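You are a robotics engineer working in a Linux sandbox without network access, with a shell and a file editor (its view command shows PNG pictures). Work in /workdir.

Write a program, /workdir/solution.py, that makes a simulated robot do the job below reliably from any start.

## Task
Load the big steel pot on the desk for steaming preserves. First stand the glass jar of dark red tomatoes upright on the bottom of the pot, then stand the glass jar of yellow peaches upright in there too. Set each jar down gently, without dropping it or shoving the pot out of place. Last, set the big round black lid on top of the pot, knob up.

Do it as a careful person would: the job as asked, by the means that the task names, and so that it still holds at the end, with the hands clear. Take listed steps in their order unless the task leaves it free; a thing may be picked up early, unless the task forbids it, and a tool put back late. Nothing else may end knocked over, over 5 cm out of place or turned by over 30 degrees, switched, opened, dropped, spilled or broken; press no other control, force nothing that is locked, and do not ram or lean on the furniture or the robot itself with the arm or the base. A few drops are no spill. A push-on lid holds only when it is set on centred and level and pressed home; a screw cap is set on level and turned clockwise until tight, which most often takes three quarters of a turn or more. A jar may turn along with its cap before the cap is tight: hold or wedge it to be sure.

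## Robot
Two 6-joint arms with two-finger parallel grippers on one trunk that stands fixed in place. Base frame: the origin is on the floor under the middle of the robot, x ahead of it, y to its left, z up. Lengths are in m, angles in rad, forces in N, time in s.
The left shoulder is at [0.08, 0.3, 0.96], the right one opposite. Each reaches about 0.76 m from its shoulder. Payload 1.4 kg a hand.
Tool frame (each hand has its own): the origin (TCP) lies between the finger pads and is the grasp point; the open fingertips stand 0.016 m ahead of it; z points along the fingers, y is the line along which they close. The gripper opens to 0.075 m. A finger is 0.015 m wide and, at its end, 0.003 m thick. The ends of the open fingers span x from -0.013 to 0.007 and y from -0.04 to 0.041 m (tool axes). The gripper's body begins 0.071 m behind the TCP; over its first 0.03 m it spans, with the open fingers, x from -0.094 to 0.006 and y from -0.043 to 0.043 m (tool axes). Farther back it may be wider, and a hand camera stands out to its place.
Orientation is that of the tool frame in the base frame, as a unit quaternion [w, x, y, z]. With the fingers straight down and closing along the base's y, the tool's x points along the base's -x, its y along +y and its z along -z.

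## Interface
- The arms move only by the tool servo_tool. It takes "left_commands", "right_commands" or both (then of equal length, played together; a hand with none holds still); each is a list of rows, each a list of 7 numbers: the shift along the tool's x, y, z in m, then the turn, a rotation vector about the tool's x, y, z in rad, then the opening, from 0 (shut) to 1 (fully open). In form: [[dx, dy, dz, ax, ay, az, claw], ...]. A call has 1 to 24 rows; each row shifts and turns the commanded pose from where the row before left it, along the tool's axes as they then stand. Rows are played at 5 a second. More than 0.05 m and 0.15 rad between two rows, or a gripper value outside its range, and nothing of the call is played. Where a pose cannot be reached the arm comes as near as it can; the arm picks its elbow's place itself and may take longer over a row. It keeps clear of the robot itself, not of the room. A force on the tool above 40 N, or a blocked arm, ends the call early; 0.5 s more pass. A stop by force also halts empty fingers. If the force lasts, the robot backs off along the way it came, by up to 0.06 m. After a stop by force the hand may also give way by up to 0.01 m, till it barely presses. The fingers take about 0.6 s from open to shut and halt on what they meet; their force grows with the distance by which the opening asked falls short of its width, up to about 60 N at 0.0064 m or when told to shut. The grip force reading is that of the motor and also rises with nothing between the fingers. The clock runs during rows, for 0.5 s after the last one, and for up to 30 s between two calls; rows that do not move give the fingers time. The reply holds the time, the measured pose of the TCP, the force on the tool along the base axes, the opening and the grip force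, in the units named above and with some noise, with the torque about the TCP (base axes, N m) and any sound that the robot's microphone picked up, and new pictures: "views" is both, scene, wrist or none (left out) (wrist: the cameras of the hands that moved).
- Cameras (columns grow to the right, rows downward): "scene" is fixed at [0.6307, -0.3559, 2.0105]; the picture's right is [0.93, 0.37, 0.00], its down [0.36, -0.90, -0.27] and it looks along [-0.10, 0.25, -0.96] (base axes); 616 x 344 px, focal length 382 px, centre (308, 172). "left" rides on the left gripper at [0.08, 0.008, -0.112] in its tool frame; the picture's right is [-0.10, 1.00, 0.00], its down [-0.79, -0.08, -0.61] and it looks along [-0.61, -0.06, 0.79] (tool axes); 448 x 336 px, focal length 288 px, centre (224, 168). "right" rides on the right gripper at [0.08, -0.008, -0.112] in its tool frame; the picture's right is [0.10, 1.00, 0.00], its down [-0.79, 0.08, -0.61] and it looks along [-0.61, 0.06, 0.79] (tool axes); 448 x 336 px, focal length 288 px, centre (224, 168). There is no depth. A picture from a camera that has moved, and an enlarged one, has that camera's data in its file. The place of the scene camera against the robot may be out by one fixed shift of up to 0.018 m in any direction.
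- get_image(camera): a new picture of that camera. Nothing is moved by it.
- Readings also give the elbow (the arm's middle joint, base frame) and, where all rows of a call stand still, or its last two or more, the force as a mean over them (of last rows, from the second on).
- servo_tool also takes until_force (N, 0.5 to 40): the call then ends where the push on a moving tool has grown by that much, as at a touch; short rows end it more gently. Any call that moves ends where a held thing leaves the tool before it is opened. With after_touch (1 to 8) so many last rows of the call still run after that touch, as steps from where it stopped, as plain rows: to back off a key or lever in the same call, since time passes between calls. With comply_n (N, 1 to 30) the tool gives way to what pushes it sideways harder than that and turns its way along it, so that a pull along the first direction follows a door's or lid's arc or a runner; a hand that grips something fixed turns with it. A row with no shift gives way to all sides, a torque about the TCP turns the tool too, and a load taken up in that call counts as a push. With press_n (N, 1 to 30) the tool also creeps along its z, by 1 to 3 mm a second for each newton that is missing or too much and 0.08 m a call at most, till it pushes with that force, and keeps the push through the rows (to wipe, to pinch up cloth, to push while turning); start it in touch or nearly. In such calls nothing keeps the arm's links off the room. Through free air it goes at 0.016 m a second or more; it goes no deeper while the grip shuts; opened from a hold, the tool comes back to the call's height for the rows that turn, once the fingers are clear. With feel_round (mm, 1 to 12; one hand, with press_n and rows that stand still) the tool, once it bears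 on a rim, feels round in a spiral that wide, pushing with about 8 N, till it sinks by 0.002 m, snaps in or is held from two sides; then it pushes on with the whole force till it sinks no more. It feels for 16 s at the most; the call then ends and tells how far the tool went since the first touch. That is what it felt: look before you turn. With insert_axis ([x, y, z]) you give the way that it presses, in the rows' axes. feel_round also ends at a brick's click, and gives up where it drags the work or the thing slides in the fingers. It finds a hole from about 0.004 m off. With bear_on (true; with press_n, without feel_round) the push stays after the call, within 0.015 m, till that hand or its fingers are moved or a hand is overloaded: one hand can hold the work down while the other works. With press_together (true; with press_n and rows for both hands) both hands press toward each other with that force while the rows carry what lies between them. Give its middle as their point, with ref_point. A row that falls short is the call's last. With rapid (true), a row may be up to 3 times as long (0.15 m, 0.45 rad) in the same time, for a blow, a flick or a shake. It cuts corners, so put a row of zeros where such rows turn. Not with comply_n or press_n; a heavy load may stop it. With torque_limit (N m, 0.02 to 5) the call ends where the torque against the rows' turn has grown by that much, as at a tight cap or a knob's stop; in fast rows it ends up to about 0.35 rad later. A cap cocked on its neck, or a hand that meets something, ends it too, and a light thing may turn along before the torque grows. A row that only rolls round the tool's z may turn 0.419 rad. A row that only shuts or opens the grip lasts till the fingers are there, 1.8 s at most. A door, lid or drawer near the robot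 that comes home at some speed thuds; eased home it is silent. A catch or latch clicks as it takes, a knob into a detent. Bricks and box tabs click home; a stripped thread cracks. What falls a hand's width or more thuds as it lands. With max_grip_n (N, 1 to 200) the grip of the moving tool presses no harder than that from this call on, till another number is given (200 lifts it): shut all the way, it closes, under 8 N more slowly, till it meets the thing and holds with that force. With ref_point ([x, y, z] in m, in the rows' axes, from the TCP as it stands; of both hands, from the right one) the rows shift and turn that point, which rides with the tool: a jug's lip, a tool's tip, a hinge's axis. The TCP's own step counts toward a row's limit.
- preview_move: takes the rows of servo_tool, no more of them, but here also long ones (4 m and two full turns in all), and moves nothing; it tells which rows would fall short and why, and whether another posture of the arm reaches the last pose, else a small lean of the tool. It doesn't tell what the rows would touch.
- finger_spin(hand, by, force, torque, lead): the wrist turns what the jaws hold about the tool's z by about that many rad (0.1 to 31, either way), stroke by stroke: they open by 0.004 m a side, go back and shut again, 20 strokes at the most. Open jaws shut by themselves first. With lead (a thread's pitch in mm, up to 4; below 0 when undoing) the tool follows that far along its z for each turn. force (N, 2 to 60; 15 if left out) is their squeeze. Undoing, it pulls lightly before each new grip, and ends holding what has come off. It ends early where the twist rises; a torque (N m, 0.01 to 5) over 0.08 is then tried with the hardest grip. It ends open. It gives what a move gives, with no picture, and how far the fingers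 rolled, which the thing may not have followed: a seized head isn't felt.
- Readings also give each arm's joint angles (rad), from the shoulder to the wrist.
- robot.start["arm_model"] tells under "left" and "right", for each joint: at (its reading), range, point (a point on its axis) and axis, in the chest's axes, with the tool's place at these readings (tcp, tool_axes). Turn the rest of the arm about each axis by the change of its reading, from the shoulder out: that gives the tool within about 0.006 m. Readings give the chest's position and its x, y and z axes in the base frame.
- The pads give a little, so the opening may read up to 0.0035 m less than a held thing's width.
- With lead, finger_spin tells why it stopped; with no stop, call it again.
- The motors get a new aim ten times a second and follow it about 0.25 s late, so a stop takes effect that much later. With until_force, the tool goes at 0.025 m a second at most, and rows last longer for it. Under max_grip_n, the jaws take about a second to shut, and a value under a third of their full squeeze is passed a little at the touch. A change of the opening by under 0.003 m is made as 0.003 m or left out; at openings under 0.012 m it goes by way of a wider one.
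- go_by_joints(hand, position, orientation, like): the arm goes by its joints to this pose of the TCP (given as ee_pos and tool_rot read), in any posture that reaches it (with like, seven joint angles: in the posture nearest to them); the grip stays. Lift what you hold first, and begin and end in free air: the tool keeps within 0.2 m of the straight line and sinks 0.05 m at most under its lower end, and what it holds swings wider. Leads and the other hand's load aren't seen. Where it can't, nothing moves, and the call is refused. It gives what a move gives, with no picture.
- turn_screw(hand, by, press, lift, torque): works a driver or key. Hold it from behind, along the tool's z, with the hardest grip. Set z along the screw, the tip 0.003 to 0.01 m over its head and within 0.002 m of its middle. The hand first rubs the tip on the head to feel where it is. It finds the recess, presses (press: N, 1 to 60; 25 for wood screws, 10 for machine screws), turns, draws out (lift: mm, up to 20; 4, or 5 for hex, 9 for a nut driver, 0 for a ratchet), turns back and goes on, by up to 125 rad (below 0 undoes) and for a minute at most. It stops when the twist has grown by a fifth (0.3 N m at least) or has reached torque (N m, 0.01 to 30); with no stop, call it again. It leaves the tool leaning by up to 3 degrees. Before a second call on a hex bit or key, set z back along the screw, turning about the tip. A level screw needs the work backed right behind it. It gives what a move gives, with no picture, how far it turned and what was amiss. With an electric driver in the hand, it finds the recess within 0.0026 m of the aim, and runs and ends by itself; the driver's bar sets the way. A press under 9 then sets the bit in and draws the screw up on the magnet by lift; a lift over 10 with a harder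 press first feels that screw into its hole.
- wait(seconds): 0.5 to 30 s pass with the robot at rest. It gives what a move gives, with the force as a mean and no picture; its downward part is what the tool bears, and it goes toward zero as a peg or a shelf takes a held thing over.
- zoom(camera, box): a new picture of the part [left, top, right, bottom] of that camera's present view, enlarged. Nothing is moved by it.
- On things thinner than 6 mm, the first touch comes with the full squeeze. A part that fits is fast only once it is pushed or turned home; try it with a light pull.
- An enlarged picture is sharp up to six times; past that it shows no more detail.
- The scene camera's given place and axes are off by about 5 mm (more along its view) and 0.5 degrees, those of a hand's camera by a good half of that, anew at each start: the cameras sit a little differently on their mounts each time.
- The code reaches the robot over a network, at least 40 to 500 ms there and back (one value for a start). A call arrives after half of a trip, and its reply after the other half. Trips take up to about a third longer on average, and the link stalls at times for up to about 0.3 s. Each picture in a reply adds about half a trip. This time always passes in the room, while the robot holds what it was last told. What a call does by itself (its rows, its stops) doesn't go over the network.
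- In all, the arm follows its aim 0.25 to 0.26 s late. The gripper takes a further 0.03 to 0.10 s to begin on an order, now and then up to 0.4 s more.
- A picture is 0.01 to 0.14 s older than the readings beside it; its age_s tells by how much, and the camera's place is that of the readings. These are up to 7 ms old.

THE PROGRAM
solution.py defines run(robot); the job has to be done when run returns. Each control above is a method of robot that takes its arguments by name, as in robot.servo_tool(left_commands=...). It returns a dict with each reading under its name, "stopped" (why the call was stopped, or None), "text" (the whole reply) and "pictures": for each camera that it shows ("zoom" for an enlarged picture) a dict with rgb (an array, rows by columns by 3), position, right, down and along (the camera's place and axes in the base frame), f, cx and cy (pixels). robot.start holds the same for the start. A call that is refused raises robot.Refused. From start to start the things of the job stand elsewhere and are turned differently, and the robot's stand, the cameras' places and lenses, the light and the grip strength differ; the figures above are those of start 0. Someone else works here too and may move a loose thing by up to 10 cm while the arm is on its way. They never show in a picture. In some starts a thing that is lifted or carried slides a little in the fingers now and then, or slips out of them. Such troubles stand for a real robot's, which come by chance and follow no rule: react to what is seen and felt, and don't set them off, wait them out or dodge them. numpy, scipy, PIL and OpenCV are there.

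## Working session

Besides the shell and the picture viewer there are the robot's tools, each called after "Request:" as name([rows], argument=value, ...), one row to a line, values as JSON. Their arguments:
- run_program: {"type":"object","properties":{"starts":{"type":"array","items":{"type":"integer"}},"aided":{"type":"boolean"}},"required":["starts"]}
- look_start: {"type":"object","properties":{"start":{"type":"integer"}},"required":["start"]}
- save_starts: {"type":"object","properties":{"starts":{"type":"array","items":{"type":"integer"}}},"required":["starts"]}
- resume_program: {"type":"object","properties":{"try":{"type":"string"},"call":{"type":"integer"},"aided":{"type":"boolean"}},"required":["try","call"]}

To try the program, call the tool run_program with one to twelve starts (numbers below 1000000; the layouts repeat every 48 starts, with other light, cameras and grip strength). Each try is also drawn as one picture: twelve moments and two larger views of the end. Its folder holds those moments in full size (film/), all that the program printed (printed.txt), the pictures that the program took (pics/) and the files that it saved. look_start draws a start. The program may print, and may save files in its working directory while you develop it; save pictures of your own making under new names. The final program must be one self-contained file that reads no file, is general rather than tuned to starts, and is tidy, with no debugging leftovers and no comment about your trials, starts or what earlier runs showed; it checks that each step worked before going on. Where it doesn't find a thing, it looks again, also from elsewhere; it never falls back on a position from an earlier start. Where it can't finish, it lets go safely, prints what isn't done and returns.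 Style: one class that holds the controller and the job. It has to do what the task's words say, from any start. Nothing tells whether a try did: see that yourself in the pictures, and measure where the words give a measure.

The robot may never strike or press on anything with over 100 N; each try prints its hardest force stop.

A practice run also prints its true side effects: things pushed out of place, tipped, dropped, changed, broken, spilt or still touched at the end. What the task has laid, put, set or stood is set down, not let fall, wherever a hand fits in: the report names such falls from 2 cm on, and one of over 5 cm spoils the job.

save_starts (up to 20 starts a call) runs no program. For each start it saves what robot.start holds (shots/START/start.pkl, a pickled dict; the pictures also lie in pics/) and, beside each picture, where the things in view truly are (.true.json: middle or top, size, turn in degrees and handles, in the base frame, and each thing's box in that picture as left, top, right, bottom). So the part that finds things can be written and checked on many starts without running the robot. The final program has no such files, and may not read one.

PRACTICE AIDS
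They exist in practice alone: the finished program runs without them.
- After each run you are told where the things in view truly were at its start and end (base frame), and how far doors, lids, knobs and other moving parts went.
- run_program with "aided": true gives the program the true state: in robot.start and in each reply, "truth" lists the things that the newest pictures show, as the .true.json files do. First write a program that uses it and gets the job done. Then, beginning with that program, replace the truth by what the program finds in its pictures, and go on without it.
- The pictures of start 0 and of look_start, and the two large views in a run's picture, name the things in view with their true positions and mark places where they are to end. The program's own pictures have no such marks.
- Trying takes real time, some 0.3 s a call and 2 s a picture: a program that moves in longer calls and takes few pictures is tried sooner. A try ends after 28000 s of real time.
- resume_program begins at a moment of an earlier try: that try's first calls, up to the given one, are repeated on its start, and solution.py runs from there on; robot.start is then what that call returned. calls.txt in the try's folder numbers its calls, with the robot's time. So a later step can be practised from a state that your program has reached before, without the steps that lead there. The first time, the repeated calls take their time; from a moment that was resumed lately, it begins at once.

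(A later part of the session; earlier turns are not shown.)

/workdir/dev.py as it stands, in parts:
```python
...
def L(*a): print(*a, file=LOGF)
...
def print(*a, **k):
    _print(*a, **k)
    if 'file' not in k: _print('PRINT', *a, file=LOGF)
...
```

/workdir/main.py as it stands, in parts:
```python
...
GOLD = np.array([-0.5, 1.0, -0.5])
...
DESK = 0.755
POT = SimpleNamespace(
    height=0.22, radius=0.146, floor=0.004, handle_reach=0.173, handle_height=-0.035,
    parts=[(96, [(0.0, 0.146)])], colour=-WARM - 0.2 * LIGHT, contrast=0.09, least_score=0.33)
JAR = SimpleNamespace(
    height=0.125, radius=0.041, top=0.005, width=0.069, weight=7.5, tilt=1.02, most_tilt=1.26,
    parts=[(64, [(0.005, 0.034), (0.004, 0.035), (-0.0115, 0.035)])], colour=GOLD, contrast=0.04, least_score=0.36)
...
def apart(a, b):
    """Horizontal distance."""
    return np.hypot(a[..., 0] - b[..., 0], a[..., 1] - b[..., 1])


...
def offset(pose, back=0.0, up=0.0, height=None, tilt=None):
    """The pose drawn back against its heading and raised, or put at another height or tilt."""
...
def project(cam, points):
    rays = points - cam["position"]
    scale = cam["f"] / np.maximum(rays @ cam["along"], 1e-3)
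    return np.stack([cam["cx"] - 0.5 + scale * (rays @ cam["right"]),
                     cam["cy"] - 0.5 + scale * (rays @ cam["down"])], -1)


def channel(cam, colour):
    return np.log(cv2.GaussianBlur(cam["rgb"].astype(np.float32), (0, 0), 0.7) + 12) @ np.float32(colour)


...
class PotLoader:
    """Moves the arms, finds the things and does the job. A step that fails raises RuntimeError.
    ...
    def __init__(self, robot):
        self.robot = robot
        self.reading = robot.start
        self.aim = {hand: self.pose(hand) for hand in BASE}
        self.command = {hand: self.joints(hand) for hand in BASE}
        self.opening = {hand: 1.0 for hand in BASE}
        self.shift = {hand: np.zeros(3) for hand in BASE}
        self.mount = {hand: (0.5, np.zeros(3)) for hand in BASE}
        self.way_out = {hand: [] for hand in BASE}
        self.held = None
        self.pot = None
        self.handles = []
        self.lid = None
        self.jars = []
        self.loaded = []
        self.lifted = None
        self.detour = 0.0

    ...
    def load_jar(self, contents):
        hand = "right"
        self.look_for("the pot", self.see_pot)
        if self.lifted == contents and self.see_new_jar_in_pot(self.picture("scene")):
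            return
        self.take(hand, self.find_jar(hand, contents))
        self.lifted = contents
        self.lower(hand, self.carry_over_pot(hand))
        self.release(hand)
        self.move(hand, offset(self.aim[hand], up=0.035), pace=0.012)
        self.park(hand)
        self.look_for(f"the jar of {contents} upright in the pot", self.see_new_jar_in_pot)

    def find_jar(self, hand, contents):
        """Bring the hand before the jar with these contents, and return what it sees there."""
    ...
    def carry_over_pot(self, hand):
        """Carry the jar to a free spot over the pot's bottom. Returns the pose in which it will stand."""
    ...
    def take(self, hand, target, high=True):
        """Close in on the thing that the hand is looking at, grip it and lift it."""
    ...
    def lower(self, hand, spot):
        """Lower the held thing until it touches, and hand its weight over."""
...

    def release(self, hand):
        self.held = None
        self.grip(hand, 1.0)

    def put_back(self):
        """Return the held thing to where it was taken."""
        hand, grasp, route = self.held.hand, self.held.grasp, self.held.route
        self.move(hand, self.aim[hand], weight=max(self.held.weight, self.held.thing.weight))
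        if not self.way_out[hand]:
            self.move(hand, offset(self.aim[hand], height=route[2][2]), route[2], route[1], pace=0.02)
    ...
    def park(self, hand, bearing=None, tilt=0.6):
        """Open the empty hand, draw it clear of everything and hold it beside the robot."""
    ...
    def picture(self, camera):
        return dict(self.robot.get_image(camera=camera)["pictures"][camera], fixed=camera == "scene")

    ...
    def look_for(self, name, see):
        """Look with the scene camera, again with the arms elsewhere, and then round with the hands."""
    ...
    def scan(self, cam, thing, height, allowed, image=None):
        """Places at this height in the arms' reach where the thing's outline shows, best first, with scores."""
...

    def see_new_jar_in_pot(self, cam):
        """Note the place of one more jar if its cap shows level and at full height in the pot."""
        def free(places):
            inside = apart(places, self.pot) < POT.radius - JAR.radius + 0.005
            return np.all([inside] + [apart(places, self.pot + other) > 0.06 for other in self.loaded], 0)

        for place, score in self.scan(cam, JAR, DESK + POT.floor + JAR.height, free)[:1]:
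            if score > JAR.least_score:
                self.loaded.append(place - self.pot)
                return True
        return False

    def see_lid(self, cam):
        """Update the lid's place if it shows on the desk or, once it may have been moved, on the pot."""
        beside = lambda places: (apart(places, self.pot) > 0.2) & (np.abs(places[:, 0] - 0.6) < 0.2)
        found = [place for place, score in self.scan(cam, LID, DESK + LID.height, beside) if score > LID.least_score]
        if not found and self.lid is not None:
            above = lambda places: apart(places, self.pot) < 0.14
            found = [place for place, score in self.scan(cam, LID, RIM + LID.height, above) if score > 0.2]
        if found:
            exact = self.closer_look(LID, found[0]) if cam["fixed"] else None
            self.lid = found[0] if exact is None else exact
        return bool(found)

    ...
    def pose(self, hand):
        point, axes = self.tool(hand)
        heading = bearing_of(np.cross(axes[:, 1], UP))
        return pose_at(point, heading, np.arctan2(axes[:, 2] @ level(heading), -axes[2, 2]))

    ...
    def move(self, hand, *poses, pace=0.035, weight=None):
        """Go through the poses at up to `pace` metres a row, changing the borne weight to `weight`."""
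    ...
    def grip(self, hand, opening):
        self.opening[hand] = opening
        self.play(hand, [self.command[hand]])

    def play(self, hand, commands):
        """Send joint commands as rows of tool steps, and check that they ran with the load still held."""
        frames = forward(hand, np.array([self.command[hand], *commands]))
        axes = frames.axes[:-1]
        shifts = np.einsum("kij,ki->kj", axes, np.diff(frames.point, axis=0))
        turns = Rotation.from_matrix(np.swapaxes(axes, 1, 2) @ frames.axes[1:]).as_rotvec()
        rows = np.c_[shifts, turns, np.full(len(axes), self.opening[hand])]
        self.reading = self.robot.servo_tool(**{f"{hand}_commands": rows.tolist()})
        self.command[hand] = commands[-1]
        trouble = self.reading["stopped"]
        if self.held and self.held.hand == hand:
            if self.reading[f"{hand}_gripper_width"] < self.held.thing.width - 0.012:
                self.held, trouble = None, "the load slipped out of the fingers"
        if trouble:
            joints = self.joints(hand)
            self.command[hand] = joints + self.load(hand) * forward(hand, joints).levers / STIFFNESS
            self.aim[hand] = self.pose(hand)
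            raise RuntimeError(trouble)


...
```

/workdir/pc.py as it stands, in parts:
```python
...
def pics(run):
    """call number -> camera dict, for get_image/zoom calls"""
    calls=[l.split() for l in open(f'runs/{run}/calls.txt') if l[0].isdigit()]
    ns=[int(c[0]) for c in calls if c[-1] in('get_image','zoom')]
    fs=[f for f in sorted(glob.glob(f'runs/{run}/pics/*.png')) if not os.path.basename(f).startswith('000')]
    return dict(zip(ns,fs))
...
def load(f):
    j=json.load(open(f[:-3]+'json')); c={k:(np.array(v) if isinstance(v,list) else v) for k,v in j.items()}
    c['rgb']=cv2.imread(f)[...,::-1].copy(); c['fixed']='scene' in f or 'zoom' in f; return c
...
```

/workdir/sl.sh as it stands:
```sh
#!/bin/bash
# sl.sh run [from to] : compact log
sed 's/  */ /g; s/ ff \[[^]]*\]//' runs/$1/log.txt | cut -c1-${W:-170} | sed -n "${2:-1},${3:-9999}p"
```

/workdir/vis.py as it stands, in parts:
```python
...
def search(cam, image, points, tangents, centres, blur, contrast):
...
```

Request:
run_program(starts=[1065,1088,1113,1136,1161,1184,24,1100,1058,1078,1063,1091], aided=true)

```text
start 1065: the program ran to its end; ended at 355 s after 168 calls; force stops 0; side effects: none; picture: runs/021_start1065/film.png
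truly, at the start (base frame, m): preserving jar middle [0.536, -0.528, 0.82], turned -108.0 degrees; stock pot top [0.679, -0.136, 0.759], turned -2.0 degrees; preserving jar middle [0.664, -0.49, 0.82], turned -132.0 degrees; stock pot lid middle [0.631, 0.255, 0.787], turned -5.0 degrees; steel stock pot middle [0.679, -0.136, 0.865], turned -2.0 degrees
truly, at the end (base frame, m): stock pot lid middle [0.679, -0.139, 1.007], turned -43.0 degrees; steel stock pot middle [0.679, -0.136, 0.865], turned -2.0 degrees
truly, parts that move: filament printer door turns from 0 (shut) to 100 (open) degrees: 0 at the start, 0 to 0 on the way, 0 at the end
Trouble: the thing is not where it was seen.
Done.

start 1088: the program ran to its end; ended at 278 s after 146 calls; force stops 0; side effects: none; picture: runs/021_start1088/film.png
truly, at the start (base frame, m): preserving jar middle [0.423, -0.541, 0.82], turned 134.0 degrees; stock pot top [0.523, -0.234, 0.759], turned 92.0 degrees; preserving jar middle [0.585, -0.45, 0.82], turned 167.0 degrees; stock pot lid middle [0.627, 0.178, 0.787], turned -178.0 degrees; steel stock pot middle [0.523, -0.234, 0.865], turned 92.0 degrees; filament spool middle [0.795, 0.474, 0.996], turned 0.0 degrees
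truly, at the end (base frame, m): stock pot lid middle [0.527, -0.233, 1.007], turned 148.0 degrees; steel stock pot middle [0.523, -0.234, 0.865], turned 92.0 degrees; filament printer door middle [0.545, 0.717, 1.099], turned to 0.0 degrees (shut 0.0, open 100.0)
truly, parts that move: filament printer door turns from 0 (shut) to 100 (open) degrees: 0 at the start, 0 to 0 on the way, 0 at the end
Done.

start 1113: the program ran to its end; ended at 262 s after 149 calls; force stops 0; side effects: none; picture: runs/021_start1113/film.png
truly, at the start (base frame, m): preserving jar middle [0.536, -0.528, 0.82], turned -108.0 degrees; stock pot top [0.679, -0.136, 0.759], turned -2.0 degrees; preserving jar middle [0.664, -0.49, 0.82], turned -132.0 degrees; stock pot lid middle [0.631, 0.255, 0.787], turned -5.0 degrees; steel stock pot middle [0.679, -0.136, 0.865], turned -2.0 degrees
truly, at the end (base frame, m): stock pot lid middle [0.679, -0.14, 1.007], turned -43.0 degrees; steel stock pot middle [0.679, -0.136, 0.865], turned -2.0 degrees
truly, parts that move: filament printer door turns from 0 (shut) to 100 (open) degrees: 0 at the start, 0 to 0 on the way, 0 at the end
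Done.

start 1136: the program ran to its end; ended at 349 s after 170 calls; force stops 0; side effects: none; picture: runs/021_start1136/film.png
truly, at the start (base frame, m): preserving jar middle [0.423, -0.541, 0.82], turned 134.0 degrees; stock pot top [0.523, -0.234, 0.759], turned 92.0 degrees; preserving jar middle [0.585, -0.45, 0.82], turned 167.0 degrees; stock pot lid middle [0.627, 0.178, 0.787], turned -178.0 degrees; steel stock pot middle [0.523, -0.234, 0.865], turned 92.0 degrees; filament spool middle [0.795, 0.474, 0.996], turned 0.0 degrees
truly, at the end (base frame, m): stock pot lid middle [0.524, -0.234, 1.007], turned 147.0 degrees; steel stock pot middle [0.523, -0.234, 0.865], turned 92.0 degrees; filament printer door middle [0.545, 0.717, 1.099], turned to 0.0 degrees (shut 0.0, open 100.0)
truly, parts that move: filament printer door turns from 0 (shut) to 100 (open) degrees: 0 at the start, 0 to 0 on the way, 0 at the end; filament printer start button slides from 0 (shut) to 5 (open) mm: -0 at the start, -0 to -0 on the way, -0 at the end
Done.

start 1161: the program ran to its end; ended at 269 s after 155 calls; force stops 0; side effects: none; picture: runs/021_start1161/film.png
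truly, at the start (base frame, m): preserving jar middle [0.536, -0.528, 0.82], turned -108.0 degrees; stock pot top [0.679, -0.136, 0.759], turned -2.0 degrees; preserving jar middle [0.664, -0.49, 0.82], turned -132.0 degrees; stock pot lid middle [0.631, 0.255, 0.787], turned -5.0 degrees; steel stock pot middle [0.679, -0.136, 0.865], turned -2.0 degrees
truly, at the end (base frame, m): stock pot lid middle [0.68, -0.14, 1.007], turned -45.0 degrees; steel stock pot middle [0.679, -0.136, 0.865], turned -2.0 degrees
truly, parts that move: filament printer door turns from 0 (shut) to 100 (open) degrees: 0 at the start, 0 to 0 on the way, 0 at the end
Done.

start 1184: the program ran to its end; ended at 271 s after 152 calls; force stops 0; side effects: none; picture: runs/021_start1184/film.png
truly, at the start (base frame, m): preserving jar middle [0.423, -0.541, 0.82], turned 134.0 degrees; stock pot top [0.523, -0.234, 0.759], turned 92.0 degrees; preserving jar middle [0.585, -0.45, 0.82], turned 167.0 degrees; stock pot lid middle [0.627, 0.178, 0.787], turned -178.0 degrees; steel stock pot middle [0.523, -0.234, 0.865], turned 92.0 degrees; filament spool middle [0.795, 0.474, 0.996], turned 0.0 degrees
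truly, at the end (base frame, m): stock pot lid middle [0.528, -0.235, 1.007], turned 138.0 degrees; steel stock pot middle [0.523, -0.234, 0.865], turned 92.0 degrees; filament printer door middle [0.545, 0.717, 1.099], turned to 0.0 degrees (shut 0.0, open 100.0)
truly, parts that move: filament printer door turns from 0 (shut) to 100 (open) degrees: 0 at the start, 0 to 0 on the way, 0 at the end
Done.

start 24: the program ran to its end; ended at 327 s after 199 calls; force stops 0; side effects: none; picture: runs/021_start24/film.png
truly, at the start (base frame, m): preserving jar middle [0.419, -0.486, 0.82], turned 115.0 degrees; preserving jar middle [0.566, -0.595, 0.82], turned -26.0 degrees; stock pot lid middle [0.544, 0.234, 0.787], turned -81.0 degrees; steel stock pot middle [0.52, -0.166, 0.865], turned 177.0 degrees; filament spool middle [0.745, 0.474, 0.996], turned 0.0 degrees; paper towel roll middle [0.81, 0.375, 0.895], turned 0.0 degrees
truly, at the end (base frame, m): stock pot lid middle [0.519, -0.166, 1.007], turned -122.0 degrees; steel stock pot middle [0.52, -0.166, 0.865], turned 177.0 degrees; filament printer door middle [0.495, 0.717, 1.099], turned to 0.0 degrees (shut 0.0, open 100.0); filament spool middle [0.745, 0.474, 0.996], turned 0.0 degrees
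truly, parts that move: filament printer door turns from 0 (shut) to 100 (open) degrees: 0 at the start, 0 to 0 on the way, 0 at the end
Trouble: the thing is not where it was seen.
Done.

start 1100: the program ran to its end; ended at 255 s after 149 calls; force stops 0; side effects: none; picture: runs/021_start1100/film.png
truly, at the start (base frame, m): preserving jar middle [0.56, -0.42, 0.82], turned 4.0 degrees; stock pot top [0.657, -0.176, 0.759], turned -82.0 degrees; preserving jar middle [0.676, -0.471, 0.82], turned -151.0 degrees; stock pot lid middle [0.615, 0.241, 0.787], turned -87.0 degrees; steel stock pot middle [0.657, -0.176, 0.865], turned -82.0 degrees
truly, at the end (base frame, m): stock pot lid middle [0.659, -0.177, 1.007], turned -130.0 degrees; steel stock pot middle [0.657, -0.176, 0.865], turned -82.0 degrees
truly, parts that move: filament printer door turns from 0 (shut) to 100 (open) degrees: 0 at the start, 0 to 0 on the way, 0 at the end
Done.

start 1058: the program ran to its end; ended at 262 s after 148 calls; force stops 0; side effects: none; picture: runs/021_start1058/film.png
truly, at the start (base frame, m): preserving jar middle [0.506, -0.408, 0.82], turned 146.0 degrees; stock pot top [0.608, -0.138, 0.759], turned -102.0 degrees; preserving jar middle [0.62, -0.427, 0.82], turned -89.0 degrees; stock pot lid middle [0.596, 0.276, 0.787], turned -89.0 degrees; steel stock pot middle [0.608, -0.138, 0.865], turned -102.0 degrees
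truly, at the end (base frame, m): stock pot lid middle [0.61, -0.138, 1.007], turned -127.0 degrees; steel stock pot middle [0.608, -0.138, 0.865], turned -102.0 degrees; filament printer door middle [0.545, 0.767, 1.099], turned to 0.0 degrees (shut 0.0, open 100.0)
truly, parts that move: filament printer door turns from 0 (shut) to 100 (open) degrees: 0 at the start, 0 to 0 on the way, 0 at the end
Done.

start 1078: the program ran to its end; ended at 247 s after 154 calls; force stops 0; side effects: none; picture: runs/021_start1078/film.png
truly, at the start (base frame, m): preserving jar middle [0.486, -0.385, 0.82], turned 108.0 degrees; stock pot top [0.619, -0.111, 0.759], turned -97.0 degrees; preserving jar middle [0.653, -0.419, 0.82], turned -133.0 degrees; stock pot lid middle [0.654, 0.284, 0.787], turned -89.0 degrees; steel stock pot middle [0.619, -0.111, 0.865], turned -97.0 degrees
truly, at the end (base frame, m): stock pot lid middle [0.622, -0.113, 1.007], turned -107.0 degrees; steel stock pot middle [0.619, -0.111, 0.865], turned -97.0 degrees
Done.

start 1063: the program ran to its end; ended at 226 s after 127 calls; force stops 0; side effects: none; picture: runs/021_start1063/film.png
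truly, at the start (base frame, m): preserving jar middle [0.525, -0.496, 0.82], turned 3.0 degrees; stock pot top [0.675, -0.219, 0.759], turned -94.0 degrees; preserving jar middle [0.669, -0.496, 0.82], turned -81.0 degrees; stock pot lid middle [0.54, 0.211, 0.787], turned -95.0 degrees; steel stock pot middle [0.675, -0.219, 0.865], turned -94.0 degrees
truly, at the end (base frame, m): stock pot lid middle [0.676, -0.22, 1.007], turned -134.0 degrees; steel stock pot middle [0.675, -0.219, 0.865], turned -94.0 degrees
truly, parts that move: filament printer door turns from 0 (shut) to 100 (open) degrees: 0 at the start, 0 to 0 on the way, 0 at the end; filament printer start button slides from 0 (shut) to 5 (open) mm: -0 at the start, -0 to -0 on the way, -0 at the end
Trouble: the thing is not where it was seen.
Done.

start 1091: the program ran to its end; ended at 220 s after 119 calls; force stops 0; side effects: none; picture: runs/021_start1091/film.png
truly, at the start (base frame, m): preserving jar middle [0.493, -0.552, 0.82], turned -76.0 degrees; stock pot top [0.54, -0.166, 0.759], turned 84.0 degrees; preserving jar middle [0.618, -0.509, 0.82], turned 9.0 degrees; stock pot lid middle [0.56, 0.239, 0.787], turned -97.0 degrees; steel stock pot middle [0.54, -0.166, 0.865], turned 84.0 degrees
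truly, at the end (base frame, m): stock pot lid middle [0.537, -0.165, 1.007], turned -135.0 degrees; steel stock pot middle [0.54, -0.166, 0.865], turned 84.0 degrees
Done.
```

```bash
cd /workdir && for d in runs/021*; do echo "$(basename $d) $(grep -E 'see_lid|plan_lid' $d/log.txt | sed -E "s/.*True//; s/.*plan_lid \('(.).*None.*/\1/; s/.*plan_lid \('(.).*array.*/\1S/; s/  */ /g" | tr '\n' ' ') | tilt $(grep -B3 'grip right 1.0' $d/log.txt | grep -oE 'jar \([^)]*\) [0-9]+' | awk '{printf "%s ",$NF}')"; done; python3 gap.py 021; W=130 ./sl.sh 021_start1136 | awk '/plan_lid/{n++} n==2{print}' | grep -E "sight|TRUE|grip|see_lid|scan LID" | head -50
```

```text
021_start1058  [ -13.3 411.7 -161. ] l  [-43.3 34.7 59. ] r  [ 0.5 -0.4 59. ]  | tilt 0 0 
021_start1063  [-136.9 434.7 -161. ] r  [ 0.1 -0. 59. ]  | tilt 0 0 
021_start1065  [ -51. 392.7 -161. ] lS  [-130. 330.3 -161. ] r  [-0.6 -2.2 59. ]  | tilt 2 0 6 0 
021_start1078  [ 36.7 395.9 -161. ] l  [-31.5 22.7 59. ] r  [ 1.2 -1.7 59. ]  | tilt 1 0 0 
021_start1088  [ 98.2 407.8 -161. ] l  [-33.2 36.3 59. ] r  [ 1. 0.1 59. ]  | tilt 1 0 0 
021_start1091  [ 19.1 406.5 -161. ] l  [-3.7 1.4 59. ]  | tilt 1 0 0 
021_start1100  [ -46.7 423.4 -161. ] lS  [-125.2 332.5 -161. ] r  [-0.1 -0.2 59. ]  | tilt 1 0 0 
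021_start1113  [ -48.9 396. -161. ] lS  [-127.6 329.1 -161. ] r  [-1.2 -2.6 59. ]  | tilt 0 0 
021_start1136  [ 105.7 414.3 -161. ] l  [-33.4 33.3 59. ] r  [ 1.6 -0.3 59. ]  | tilt 1 0 0 
021_start1161  [ -47. 399.3 -161. ] lS  [-125. 330.7 -161. ] r  [-0.5 -2.7 59. ]  | tilt 0 0 
021_start1184  [ 103.3 421.5 -161. ] l  [-40.1 45.1 59. ] r  [ 2.6 -0.7 59. ]  | tilt 0 0 
021_start24  [ 28.8 412.8 -161. ] l  [ -6.2 -18.3 59. ] r  [ 0.4 -1.4 59. ]  | tilt 0 1 0 
021_start1065 [ 4. -3. 14.  0.  7. 36. 21. -3.]
021_start1113 [10. -6. 25. -7. 14. 17. 40.  7.]
021_start1136 [ -4.  16.   4.  25.  31.  37.  31. -49.]
021_start1161 [-7. -5.  8. -8.  9. nan 14. 48.]
021_start1161 [ 9. -1. 24.  0.  4. 13. 28.  6.]
021_start24 [ -1.  18.   4.  23.  31.  46.  30. -36.]
cols: descent fwd, lat, final fwd, lat, wall gap, jar gap, planned wall gap, heading
first 12 mean [-3.4 -6.1  3.1 -9.6 26.3  nan 25.4 55.4] 
   sd [ 4.4  2.5  4.3  2.7  7.7  nan  5.9 11. ] 
   min [-10.5 -10.2  -4.8 -12.6   8.9   nan  13.7  34. ] 
   max [ 5.2 -1.7  9.6 -3.8 34.9  nan 32.9 73. ]
second 12 mean [  2.6   3.7   8.6   7.   20.3  39.8  28.  -24.3] 
   sd [ 6.   7.6  8.7 10.3  9.3 12.6  5.  20.1] 
   min [ -9.3  -6.4  -4.7  -7.2   4.   12.9  20.8 -49. ] 
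   max [10.3 17.8 25.3 24.6 34.8 56.2 39.9  7. ]
[138 t292] sight LID hand [ 495.7 -201.3 1027.3] d [ 6.6 -0.2 -6. ] sup 0.66
[140 t296] sight LID hand [ 495.9 -202.8 1029.2] d [ 0.2 -1.5 1.9] sup 0.69
[142 t298] sight LID hand [ 495.8 -202.4 1029.4] d [-0. 0.4 0.2] sup 0.73
[144 t303] grip right 0.0 0.0389 56.6
 TRUE 145 lid (0.488, -0.201, 1.008) 0
 TRUE 146 lid (0.485, -0.2, 1.018) 1
 TRUE 147 lid (0.484, -0.2, 1.039) 1
 TRUE 148 lid (0.484, -0.201, 1.041) 1
 TRUE 149 lid (0.484, -0.2, 1.041) 1
 TRUE 150 lid (0.521, -0.234, 1.038) 0
[151 t315] sight LID fixed [ 514.3 -237.7 1063.4] d [-1.2 0.1 0. ] sup 0.84
 TRUE 152 lid (0.522, -0.234, 1.038) 0
 TRUE 154 lid (0.518, -0.235, 1.014) 1
 TRUE 155 lid (0.519, -0.234, 1.01) 0
 TRUE 156 lid (0.52, -0.234, 1.007) 0
 TRUE 157 lid (0.524, -0.234, 1.007) 0
 TRUE 158 lid (0.528, -0.234, 1.007) 0
[160 t330] sight LID fixed [ 520.5 -237.7 1034. ] d [ 0.7 -0.1 0. ] sup 0.89
[162 t333] sight LID fixed [ 517.2 -238.1 1034. ] d [ 0.9 -1.7 0. ] sup 0.88
[163 t336] grip right 1.0 0.0748 0.1
[168 t346] scan LID [ 745 -785 814] 0.12 [655 -80 814] 0.12 [595 -50 814] 0.10
[168 t346] scan LID [ 515 -240 1034] 0.65 [ 540 -170 1034] 0.17 [ 500 -315 1034] 0.08
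[169 t346] sight LID fixed [ 517.1 -238.2 1034. ] d [2.1 1.8 0. ] sup 0.96
[169 t346] see_lid True [ 1.6 -0.3 59. ]
```

```bash
cd /workdir && cat > dev_fault.py <<'E'

COUNT = {}
def fault(name, when, act):
    old = getattr(PotLoader, name)
    def new(self, *a, **k):
        r = old(self, *a, **k)
        key = (name, self.held.thing is JAR if self.held else None); COUNT[key] = COUNT.get(key, 0) + 1
        if (key[1], COUNT[key]) in when: L('FAULT', key); act(self, a[0])
        return r
    setattr(PotLoader, name, new)
def boom(self, hand): raise RuntimeError('injected')
def slip(self, hand):
    self.robot.servo_tool(**{f'{hand}_commands': [[0] * 6 + [1.0]] * 5 + [[0] * 6 + [0.0]] * 5})
fault('weigh', [(True, 1), (False, 1)], slip)
fault('carry_over_pot', [(True, 1)], boom)
fault('lower', [(True, 3), (False, 1)], boom)
E
cat main.py dev.py dev_fault.py > solution.py
```

```text
(no output)
```

Request:
run_program(starts=[1,7,13,22], aided=true)

```text
start 1: the program ran to its end; ended at 623 s after 289 calls; force stops 0; side effects: none; picture: runs/022_start1/film.png
truly, at the start (base frame, m): preserving jar middle [0.424, -0.474, 0.82], turned 96.0 degrees; stock pot top [0.58, -0.071, 0.759], turned -94.0 degrees; preserving jar middle [0.555, -0.333, 0.82], turned 36.0 degrees; stock pot lid middle [0.555, 0.309, 0.787], turned -16.0 degrees; steel stock pot middle [0.58, -0.071, 0.865], turned -94.0 degrees; paper towel roll middle [0.81, 0.475, 0.895], turned 0.0 degrees
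truly, at the end (base frame, m): stock pot lid middle [0.578, -0.073, 1.007], turned -75.0 degrees; steel stock pot middle [0.58, -0.071, 0.865], turned -93.0 degrees; filament spool middle [0.745, 0.574, 0.996], turned 0.0 degrees
Trouble: the load slipped out of the fingers.
Trouble: injected.
Trouble: injected.
Trouble: the load slipped out of the fingers.
Trouble: injected.
Done.

start 7: the program ran to its end; ended at 369 s after 215 calls; force stops 0; side effects: none; picture: runs/022_start7/film.png
truly, at the start (base frame, m): preserving jar middle [0.525, -0.496, 0.82], turned 3.0 degrees; stock pot top [0.675, -0.219, 0.759], turned -94.0 degrees; preserving jar middle [0.669, -0.496, 0.82], turned -81.0 degrees; stock pot lid middle [0.54, 0.211, 0.787], turned -95.0 degrees; steel stock pot middle [0.675, -0.219, 0.865], turned -94.0 degrees
truly, at the end (base frame, m): preserving jar middle [0.475, -0.582, 0.82], turned 16.0 degrees; stock pot lid middle [0.676, -0.22, 1.007], turned -134.0 degrees; steel stock pot middle [0.675, -0.219, 0.865], turned -94.0 degrees; filament printer door middle [0.595, 0.717, 1.099], turned to 0.0 degrees (shut 0.0, open 100.0)
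truly, parts that move: filament printer door turns from 0 (shut) to 100 (open) degrees: 0 at the start, 0 to 0 on the way, 0 at the end; filament printer start button slides from 0 (shut) to 5 (open) mm: -0 at the start, -0 to -0 on the way, -0 at the end
Trouble: the thing is not where it was seen.
Trouble: the load slipped out of the fingers.
Trouble: injected.
Trouble: the load slipped out of the fingers.
Trouble: injected.
Done.

start 13: the program ran to its end; ended at 390 s after 231 calls; force stops 0; side effects: none; picture: runs/022_start13/film.png
truly, at the start (base frame, m): preserving jar middle [0.445, -0.426, 0.82], turned 161.0 degrees; stock pot top [0.546, -0.14, 0.759], turned 178.0 degrees; preserving jar middle [0.568, -0.559, 0.82], turned 35.0 degrees; stock pot lid middle [0.535, 0.219, 0.787], turned 92.0 degrees; steel stock pot middle [0.546, -0.14, 0.865], turned 178.0 degrees; filament spool middle [0.795, 0.474, 0.996], turned 0.0 degrees
truly, at the end (base frame, m): preserving jar middle [0.474, -0.485, 0.82], turned 165.0 degrees; stock pot lid middle [0.546, -0.143, 1.007], turned 34.0 degrees; steel stock pot middle [0.546, -0.14, 0.865], turned 178.0 degrees; filament printer door middle [0.545, 0.717, 1.099], turned to 0.0 degrees (shut 0.0, open 100.0)
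truly, parts that move: filament printer door turns from 0 (shut) to 100 (open) degrees: 0 at the start, 0 to 0 on the way, 0 at the end
Trouble: the thing is not where it was seen.
Trouble: the load slipped out of the fingers.
Trouble: injected.
Trouble: the load slipped out of the fingers.
Trouble: injected.
Done.

start 22: the program ran to its end; ended at 626 s after 329 calls; force stops 0; side effects: none; picture: runs/022_start22/film.png
truly, at the start (base frame, m): preserving jar middle [0.486, -0.385, 0.82], turned 108.0 degrees; stock pot top [0.619, -0.111, 0.759], turned -97.0 degrees; preserving jar middle [0.653, -0.419, 0.82], turned -133.0 degrees; stock pot lid middle [0.654, 0.284, 0.787], turned -89.0 degrees; steel stock pot middle [0.619, -0.111, 0.865], turned -97.0 degrees
truly, at the end (base frame, m): stock pot lid middle [0.619, -0.111, 1.007], turned -170.0 degrees; steel stock pot middle [0.619, -0.111, 0.865], turned -97.0 degrees
truly, parts that move: filament printer door turns from 0 (shut) to 100 (open) degrees: 0 at the start, 0 to 0 on the way, 0 at the end
Trouble: the thing is not where it was seen.
Trouble: the load slipped out of the fingers.
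Trouble: injected.
Trouble: injected.
Trouble: the load slipped out of the fingers.
Trouble: injected.
Done.
```

```bash
cd /workdir && for r in 7 13; do echo == $r; W=150 ./sl.sh 022_start$r | grep -E "FAULT|PRINT|scan JAR.* 884\]|plan_spot|contents|grip right 1.0"; done; echo; echo "in-pot scans (best, second) in normal runs:"; grep -h -E "scan JAR.* 884\]" runs/01[5-8]*/log.txt runs/021*/log.txt | grep -oE " 0\.[0-9]+| -0\.[0-9]+" | paste - - - | awk '{print $1,$2}' | sort -n | awk '{a[NR]=$1; if($2>m)m=$2} END{print "n",NR,"lowest best",a[1],a[2],a[3],a[4],a[5],"median",a[int(NR/2)],"highest second",m}'
```

```text
== 7
PRINT Trouble: the thing is not where it was seen.
[20 t32] contents tomatoes -0.121
FAULT ('weigh', True)
PRINT Trouble: the load slipped out of the fingers.
[31 t54] grip right 1.0 0.075 0.1
[38 t63] contents tomatoes -0.135
[52 t82] plan_spot [ 25.7 76.1 -91. ] pot [ 683.9 -219. 975. ] shift [0.5 0.3 6.2]
FAULT ('carry_over_pot', True)
PRINT Trouble: injected.
[68 t123] grip right 1.0 0.075 0.0
[74 t132] scan JAR [ 735 -150 884] 0.53 [ 747 -294 884] 0.25 [ 633 -153 884] 0.06
[80 t138] contents tomatoes -0.125
[87 t151] contents peaches 0.121
[97 t168] plan_spot [ 58.1 -51.2 -91. ] pot [ 683.9 -219. 975. ] shift [-2.6 0.9 4.2]
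[105 t187] grip right 1.0 0.075 0.1
[110 t198] scan JAR [ 738 -273 884] 0.48 [ 576 -198 884] 0.07 [ 627 -135 884] 0.06
FAULT ('weigh', False)
PRINT Trouble: the load slipped out of the fingers.
[131 t234] grip right 1.0 0.075 0.1
FAULT ('lower', False)
PRINT Trouble: injected.
[207 t358] grip right 1.0 0.0748 0.0
PRINT Done.
== 13
PRINT Trouble: the thing is not where it was seen.
[20 t34] contents tomatoes -0.123
FAULT ('weigh', True)
PRINT Trouble: the load slipped out of the fingers.
[33 t57] grip right 1.0 0.0749 0.1
[40 t67] contents tomatoes -0.124
[51 t85] plan_spot [-13.4 66. -91. ] pot [ 551.7 -152.6 975. ] shift [ 1.8 15.8 12.4]
FAULT ('carry_over_pot', True)
PRINT Trouble: injected.
[67 t124] grip right 1.0 0.0749 0.1
[73 t134] scan JAR [594 -78 884] 0.41 [ 615 -219 884] 0.23 [ 519 -147 884] 0.07
[79 t140] contents tomatoes -0.126
[86 t153] contents peaches 0.126
[96 t171] plan_spot [ 48.1 -55.7 -91. ] pot [ 551.7 -152.6 975. ] shift [-2.7 14.9 14.2]
[108 t197] grip right 1.0 0.0749 0.0
[113 t208] scan JAR [ 603 -210 884] 0.49 [ 510 -228 884] 0.08 [ 450 -120 884] 0.06
FAULT ('weigh', False)
PRINT Trouble: the load slipped out of the fingers.
FAULT ('lower', False)
PRINT Trouble: injected.
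PRINT Done.

in-pot scans (best, second) in normal runs:
n 166 lowest best 0.08 0.08 0.08 0.08 0.08 median 0.50 highest second 0.34
```

```bash
cd /workdir && python3 - <<'E'
import pc,cv2,numpy as np,main as M
out=[]
for run,calls,pot in (('022_start7',(74,110),(0.684,-0.219)),('022_start13',(73,113),(0.552,-0.153))):
    P=pc.pics(run)
    for n in calls:
        c=pc.load(P[n]); u,v=M.project(c,np.r_[pot,0.93]).astype(int)
        im=c['rgb'][max(v-70,0):v+70,u-70:u+70,::-1]; out.append(cv2.resize(im,(350,350),interpolation=cv2.INTER_CUBIC))
cv2.imwrite('/tmp/m.png',np.hstack(out))
E
```

```text
(no output)
```

View /tmp/m.png

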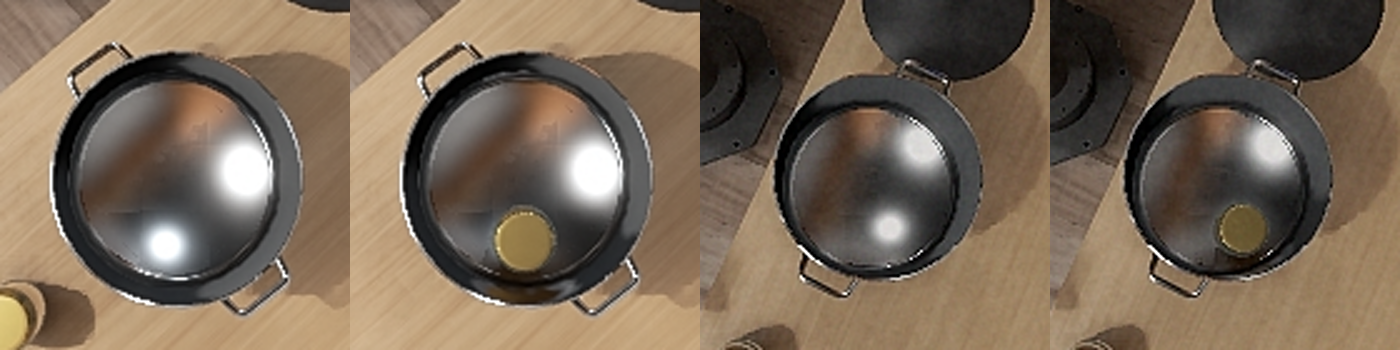

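```bash
cd /workdir && cat > tin.py <<'E'
import glob,re,pickle,numpy as np,pc,main as M
def vec(s): return np.array([float(x) for x in s.split()])
class R: start=pickle.load(open('shots/0/start.pkl','rb'))
p=M.PotLoader(R); pos=[];neg=[];wrong=[]
Z=M.DESK+0.004+0.125
for d in sorted(glob.glob('runs/01[5-8]*')+glob.glob('runs/021*')):
    run=d.split('/')[1]; P=pc.pics(run); est=None; spots=[]; spot=None; first=True
    for l in open(d+'/log.txt'):
        m=re.search(r'^\[(\d+) .*sight POT fixed \[([^\]]*)\]',l)
        if m:
            est=vec(m[2])/1e3
            if first and 'scene' in P.get(int(m[1])-1,''):
                first=False; c=pc.load(P[int(m[1])-1]); f=p.scan(c,M.JAR,Z,lambda q:M.apart(q,est)<0.11,M.channel(c,M.GOLD)); g=p.scan(c,M.JAR,Z,lambda q:M.apart(q,est)<0.11); neg.append((round(f[0][1],2),round(g[0][1],2),run[4:]))
        m=re.search(r'plan_spot \[([^\]]*)\]',l)
        if m: spot=est+vec(m[1])/1e3
        m=re.search(r'^\[(\d+) .*scan JAR \[([^\]]*884)\] (\S+)',l)
        if m and spot is not None and 'scene' in P[int(m[1])]:
            c=pc.load(P[int(m[1])]); near=lambda q:M.apart(q,spot)<0.04
            f=p.scan(c,M.JAR,Z,near,M.channel(c,M.GOLD)); g=p.scan(c,M.JAR,Z,near)
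            pos.append((round(f[0][1],2),round(g[0][1],2),round(M.apart(f[0][0],g[0][0])*1e3),round(M.apart(f[0][0],spot)*1e3),run[4:],P[int(m[1])]))
            if M.apart(vec(m[2])/1e3,f[0][0])>0.01: wrong.append((run,m[1],m[3]))
            spot=None
print(len(pos),'caps, lowest gold scores (gold, mixed, disagreement, off spot):',*[x[:5] for x in sorted(pos)[:8]],sep='\n')
print('farthest from spot',sorted(x[3] for x in pos)[-6:]); print(len(neg),'empty pots, highest gold scores',sorted(neg)[-4:]); print('runs that took a wrong place',wrong)
pickle.dump(sorted(pos)[:8],open('/tmp/low.pkl','wb'))
E
python3 tin.py 2>&1 | sed -E 's/np.float(32|64)//g'
```

```text
120
caps, lowest gold scores (gold, mixed, disagreement, off spot):
((0.06), (0.06), 0, 39, 'start24')
((0.06), (0.07), 12, 38, 'start24')
((0.08), (0.08), 0, 39, 'start24')
((0.09), (0.09), 0, 37, 'start24')
((0.44), (0.35), 6, 8, 'start1136')
((0.44), (0.38), 7, 12, 'start1047')
((0.44), (0.39), 3, 14, 'start1050')
((0.44), (0.44), 0, 20, 'start1161')
farthest from spot [26, 37, 38, 39, 39, 39]
60 empty pots, highest gold scores [((0.11), (0.11), 'start24'), ((0.11), (0.26), 'start25'), ((0.12), (0.25), 'start1053'), ((0.12), (0.37), 'start4')]
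runs that took a wrong place [('015_start24', '41', '0.10'), ('015_start24', '97', '0.12'), ('021_start24', '39', '0.08')]
```

```bash
cd /workdir && python3 - <<'E'
s=open('main.py').read()
def rep(a,b,n=1):
    global s
    assert s.count(a)==n,(a,s.count(a))
    s=s.replace(a,b)
rep("        self.lifted = None\n","        self.let_go = None\n")
rep("""        if self.lifted == contents and self.see_new_jar_in_pot(self.picture("scene")):
            return
        self.take(hand, self.find_jar(hand, contents))
        self.lifted = contents
        self.lower(hand, self.carry_over_pot(hand))
        self.release(hand)
        self.move(hand, offset(self.aim[hand], up=0.035), pace=0.012)
        self.park(hand)
        self.look_for(f"the jar of {contents} upright in the pot", self.see_new_jar_in_pot)
""","""        if self.let_go is not None and self.see_new_jar_in_pot(self.picture("scene")):
            return
        self.take(hand, self.find_jar(hand, contents))
        self.lower(hand, self.carry_over_pot(hand))
        self.release(hand)
        self.move(hand, offset(self.aim[hand], up=0.035), pace=0.012)
        self.park(hand)
        self.look_for(f"the jar of {contents} upright in the pot", self.see_new_jar_in_pot)
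""")
rep("""    def release(self, hand):
        self.held = None
        self.grip(hand, 1.0)
""","""    def release(self, hand):
        self.note_empty(hand)
        self.grip(hand, 1.0)

    def note_empty(self, hand):
        \"\"\"Note that the hand holds nothing any more, and where from the pot's middle it let go.\"\"\"
        self.held = None
        self.let_go = self.pose(hand)[:3] - self.shift[hand] - self.pot
""")
rep("""                self.held, trouble = None, "the load slipped out of the fingers"
""","""                self.note_empty(hand)
                trouble = "the load slipped out of the fingers"
""")
a=s.index("    def see_new_jar_in_pot"); b=s.index("    def see_lid")
s=s[:a]+'''    def see_new_jar_in_pot(self, cam):
        """Note one more jar if its cap shows level and at full height in the pot, where the hand let go."""
        def free(places):
            inside = apart(places, self.pot) < POT.radius - JAR.radius + 0.005
            near = apart(places, self.pot + self.let_go) < 0.06
            return np.all([inside, near] + [apart(places, self.pot + other) > 0.06 for other in self.loaded], 0)

        # The pot's bottom glints like a cap in the glare, so here only gold counts.
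        image = channel(cam, GOLD) if cam["fixed"] else None
        for place, score in self.scan(cam, JAR, DESK + POT.floor + JAR.height, free, image)[:1]:
            if score > 0.3:
                self.loaded.append(place - self.pot)
                self.let_go = None
                return True
        return False

'''+s[b:]
open('main.py','w').write(s)
E
cat main.py dev.py dev_fault.py > solution.py; python3 -c "import main"; W=140 ./sl.sh 021_start24 | grep -E "scan JAR.* 884\]|plan_spot"
```

```text
[23 t39] plan_spot [-16.4 66.1 -91. ] pot [ 548.9 -142.1 975. ] shift [-15.7 -16. -4.2]
[39 t80] scan JAR [ 546 -222 884] 0.08 [588 -75 884] 0.08 [ 585 -174 884] 0.07
[41 t82] scan JAR [ 549 -210 884] 0.08 [615 -57 884] 0.06 [ 618 -150 884] 0.06
[43 t84] scan JAR [ 576 -180 884] 0.08 [ 552 -237 884] 0.08 [561 -39 884] 0.06
[45 t87] scan JAR [576 -36 884] 0.09 [ 528 -240 884] 0.08 [ 573 -189 884] 0.06
[46 t87] scan JAR [ 585 -234 884] 0.17 [ 552 -126 884] 0.11 [642 -84 884] 0.10
[48 t90] scan JAR [ 579 -246 884] 0.12 [ 633 -108 884] 0.12 [582 -42 884] 0.09
[53 t96] scan JAR [ 531 -243 884] 0.08 [576 -36 884] 0.07 [ 570 -192 884] 0.06
[55 t99] scan JAR [ 546 -234 884] 0.08 [591 -42 884] 0.08 [ 579 -183 884] 0.06
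[57 t101] scan JAR [ 543 -237 884] 0.08 [ 585 -174 884] 0.07 [561 -33 884] 0.06
[58 t101] scan JAR [534 -78 884] 0.61 [ 651 -126 884] 0.12 [ 570 -165 884] 0.10
[82 t146] plan_spot [ 36.3 -60.9 -91. ] pot [ 548.9 -142.1 975. ] shift [-12.5 -11.9 -4.6]
[97 t181] scan JAR [ 558 -228 884] 0.09 [594 -72 884] 0.06 [ 585 -174 884] 0.05
[99 t183] scan JAR [ 546 -237 884] 0.09 [ 582 -174 884] 0.06 [594 -75 884] 0.05
[101 t186] scan JAR [ 540 -234 884] 0.09 [597 -45 884] 0.07 [ 582 -189 884] 0.07
[103 t188] scan JAR [ 543 -237 884] 0.09 [ 582 -177 884] 0.06 [618 -57 884] 0.05
[104 t188] scan JAR [ 576 -198 884] 0.35 [ 645 -165 884] 0.25 [ 522 -237 884] 0.22
[106 t191] scan JAR [ 594 -225 884] 0.32 [ 564 -168 884] 0.24 [ 624 -150 884] 0.23
[111 t198] scan JAR [ 552 -234 884] 0.10 [ 585 -174 884] 0.06 [600 -69 884] 0.06
[113 t200] scan JAR [ 549 -231 884] 0.09 [ 582 -177 884] 0.06 [465 -72 884] 0.05
[115 t203] scan JAR [ 564 -225 884] 0.09 [582 -39 884] 0.07 [ 591 -171 884] 0.05
[116 t203] scan JAR [ 585 -198 884] 0.62 [603 -48 884] 0.21 [ 540 -243 884] 0.14
```

Request:
run_program(starts=[7,13,24,30], aided=true)

```text
start 7: the program ran to its end; ended at 570 s after 319 calls; force stops 0; side effects: none; picture: runs/023_start7/film.png
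truly, at the start (base frame, m): preserving jar middle [0.525, -0.496, 0.82], turned 3.0 degrees; stock pot top [0.675, -0.219, 0.759], turned -94.0 degrees; preserving jar middle [0.669, -0.496, 0.82], turned -81.0 degrees; stock pot lid middle [0.54, 0.211, 0.787], turned -95.0 degrees; steel stock pot middle [0.675, -0.219, 0.865], turned -94.0 degrees
truly, at the end (base frame, m): stock pot lid middle [0.677, -0.22, 1.007], turned 169.0 degrees; steel stock pot middle [0.675, -0.219, 0.865], turned -94.0 degrees; filament printer door middle [0.595, 0.717, 1.099], turned to 0.0 degrees (shut 0.0, open 100.0)
truly, parts that move: filament printer door turns from 0 (shut) to 100 (open) degrees: 0 at the start, 0 to 0 on the way, 0 at the end; filament printer start button slides from 0 (shut) to 5 (open) mm: -0 at the start, -0 to -0 on the way, -0 at the end
Trouble: the load slipped out of the fingers.
Trouble: injected.
Trouble: injected.
Trouble: the load slipped out of the fingers.
Trouble: injected.
Done.

start 13: the program ran to its end; ended at 541 s after 307 calls; force stops 0; side effects: none; picture: runs/023_start13/film.png
truly, at the start (base frame, m): preserving jar middle [0.445, -0.426, 0.82], turned 161.0 degrees; stock pot top [0.546, -0.14, 0.759], turned 178.0 degrees; preserving jar middle [0.568, -0.559, 0.82], turned 35.0 degrees; stock pot lid middle [0.535, 0.219, 0.787], turned 92.0 degrees; steel stock pot middle [0.546, -0.14, 0.865], turned 178.0 degrees; filament spool middle [0.795, 0.474, 0.996], turned 0.0 degrees
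truly, at the end (base frame, m): stock pot lid middle [0.55, -0.143, 1.007], turned 31.0 degrees; steel stock pot middle [0.546, -0.14, 0.865], turned 178.0 degrees; filament printer door middle [0.545, 0.717, 1.099], turned to 0.0 degrees (shut 0.0, open 100.0)
truly, parts that move: filament printer door turns from 0 (shut) to 100 (open) degrees: 0 at the start, 0 to 0 on the way, 0 at the end; printer job dial turns from 0 (shut) to 150 (open) degrees: 0 at the start, 0 to 0 on the way, 0 at the end; filament printer start button slides from 0 (shut) to 5 (open) mm: -0 at the start, -0 to -0 on the way, -0 at the end
Trouble: the load slipped out of the fingers.
Trouble: injected.
Trouble: injected.
Trouble: the load slipped out of the fingers.
Trouble: injected.
Done.

start 24: the program ran to its end; ended at 582 s after 328 calls; force stops 0; side effects: none; picture: runs/023_start24/film.png
truly, at the start (base frame, m): preserving jar middle [0.419, -0.486, 0.82], turned 115.0 degrees; preserving jar middle [0.566, -0.595, 0.82], turned -26.0 degrees; stock pot lid middle [0.544, 0.234, 0.787], turned -81.0 degrees; steel stock pot middle [0.52, -0.166, 0.865], turned 177.0 degrees; filament spool middle [0.745, 0.474, 0.996], turned 0.0 degrees; paper towel roll middle [0.81, 0.375, 0.895], turned 0.0 degrees
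truly, at the end (base frame, m): stock pot lid middle [0.516, -0.166, 1.007], turned -146.0 degrees; steel stock pot middle [0.52, -0.166, 0.865], turned 177.0 degrees; filament printer door middle [0.495, 0.717, 1.099], turned to 0.0 degrees (shut 0.0, open 100.0); filament spool middle [0.745, 0.474, 0.996], turned 0.0 degrees
truly, parts that move: filament printer door turns from 0 (shut) to 100 (open) degrees: 0 at the start, 0 to 0 on the way, 0 at the end
Trouble: the load slipped out of the fingers.
Trouble: injected.
Trouble: injected.
Trouble: the load slipped out of the fingers.
Trouble: injected.
Done.

start 30: the program ran to its end; ended at 535 s after 288 calls; force stops 0; side effects: none; picture: runs/023_start30/film.png
truly, at the start (base frame, m): preserving jar middle [0.511, -0.527, 0.82], turned -88.0 degrees; stock pot top [0.541, -0.147, 0.759], turned 97.0 degrees; preserving jar middle [0.572, -0.394, 0.82], turned 40.0 degrees; stock pot lid middle [0.49, 0.233, 0.787], turned -92.0 degrees; steel stock pot middle [0.541, -0.147, 0.865], turned 97.0 degrees; filament spool middle [0.745, 0.524, 0.996], turned 0.0 degrees; paper towel roll middle [0.81, 0.425, 0.895], turned 0.0 degrees
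truly, at the end (base frame, m): stock pot lid middle [0.543, -0.15, 1.007], turned -146.0 degrees; steel stock pot middle [0.541, -0.147, 0.865], turned 97.0 degrees; filament spool middle [0.745, 0.524, 0.996], turned 0.0 degrees
truly, parts that move: filament printer door turns from 0 (shut) to 100 (open) degrees: 0 at the start, 0 to 0 on the way, 0 at the end; filament printer start button slides from 0 (shut) to 5 (open) mm: -0 at the start, -0 to -0 on the way, -0 at the end
Trouble: the load slipped out of the fingers.
Trouble: injected.
Trouble: injected.
Trouble: the load slipped out of the fingers.
Trouble: injected.
Done.
```

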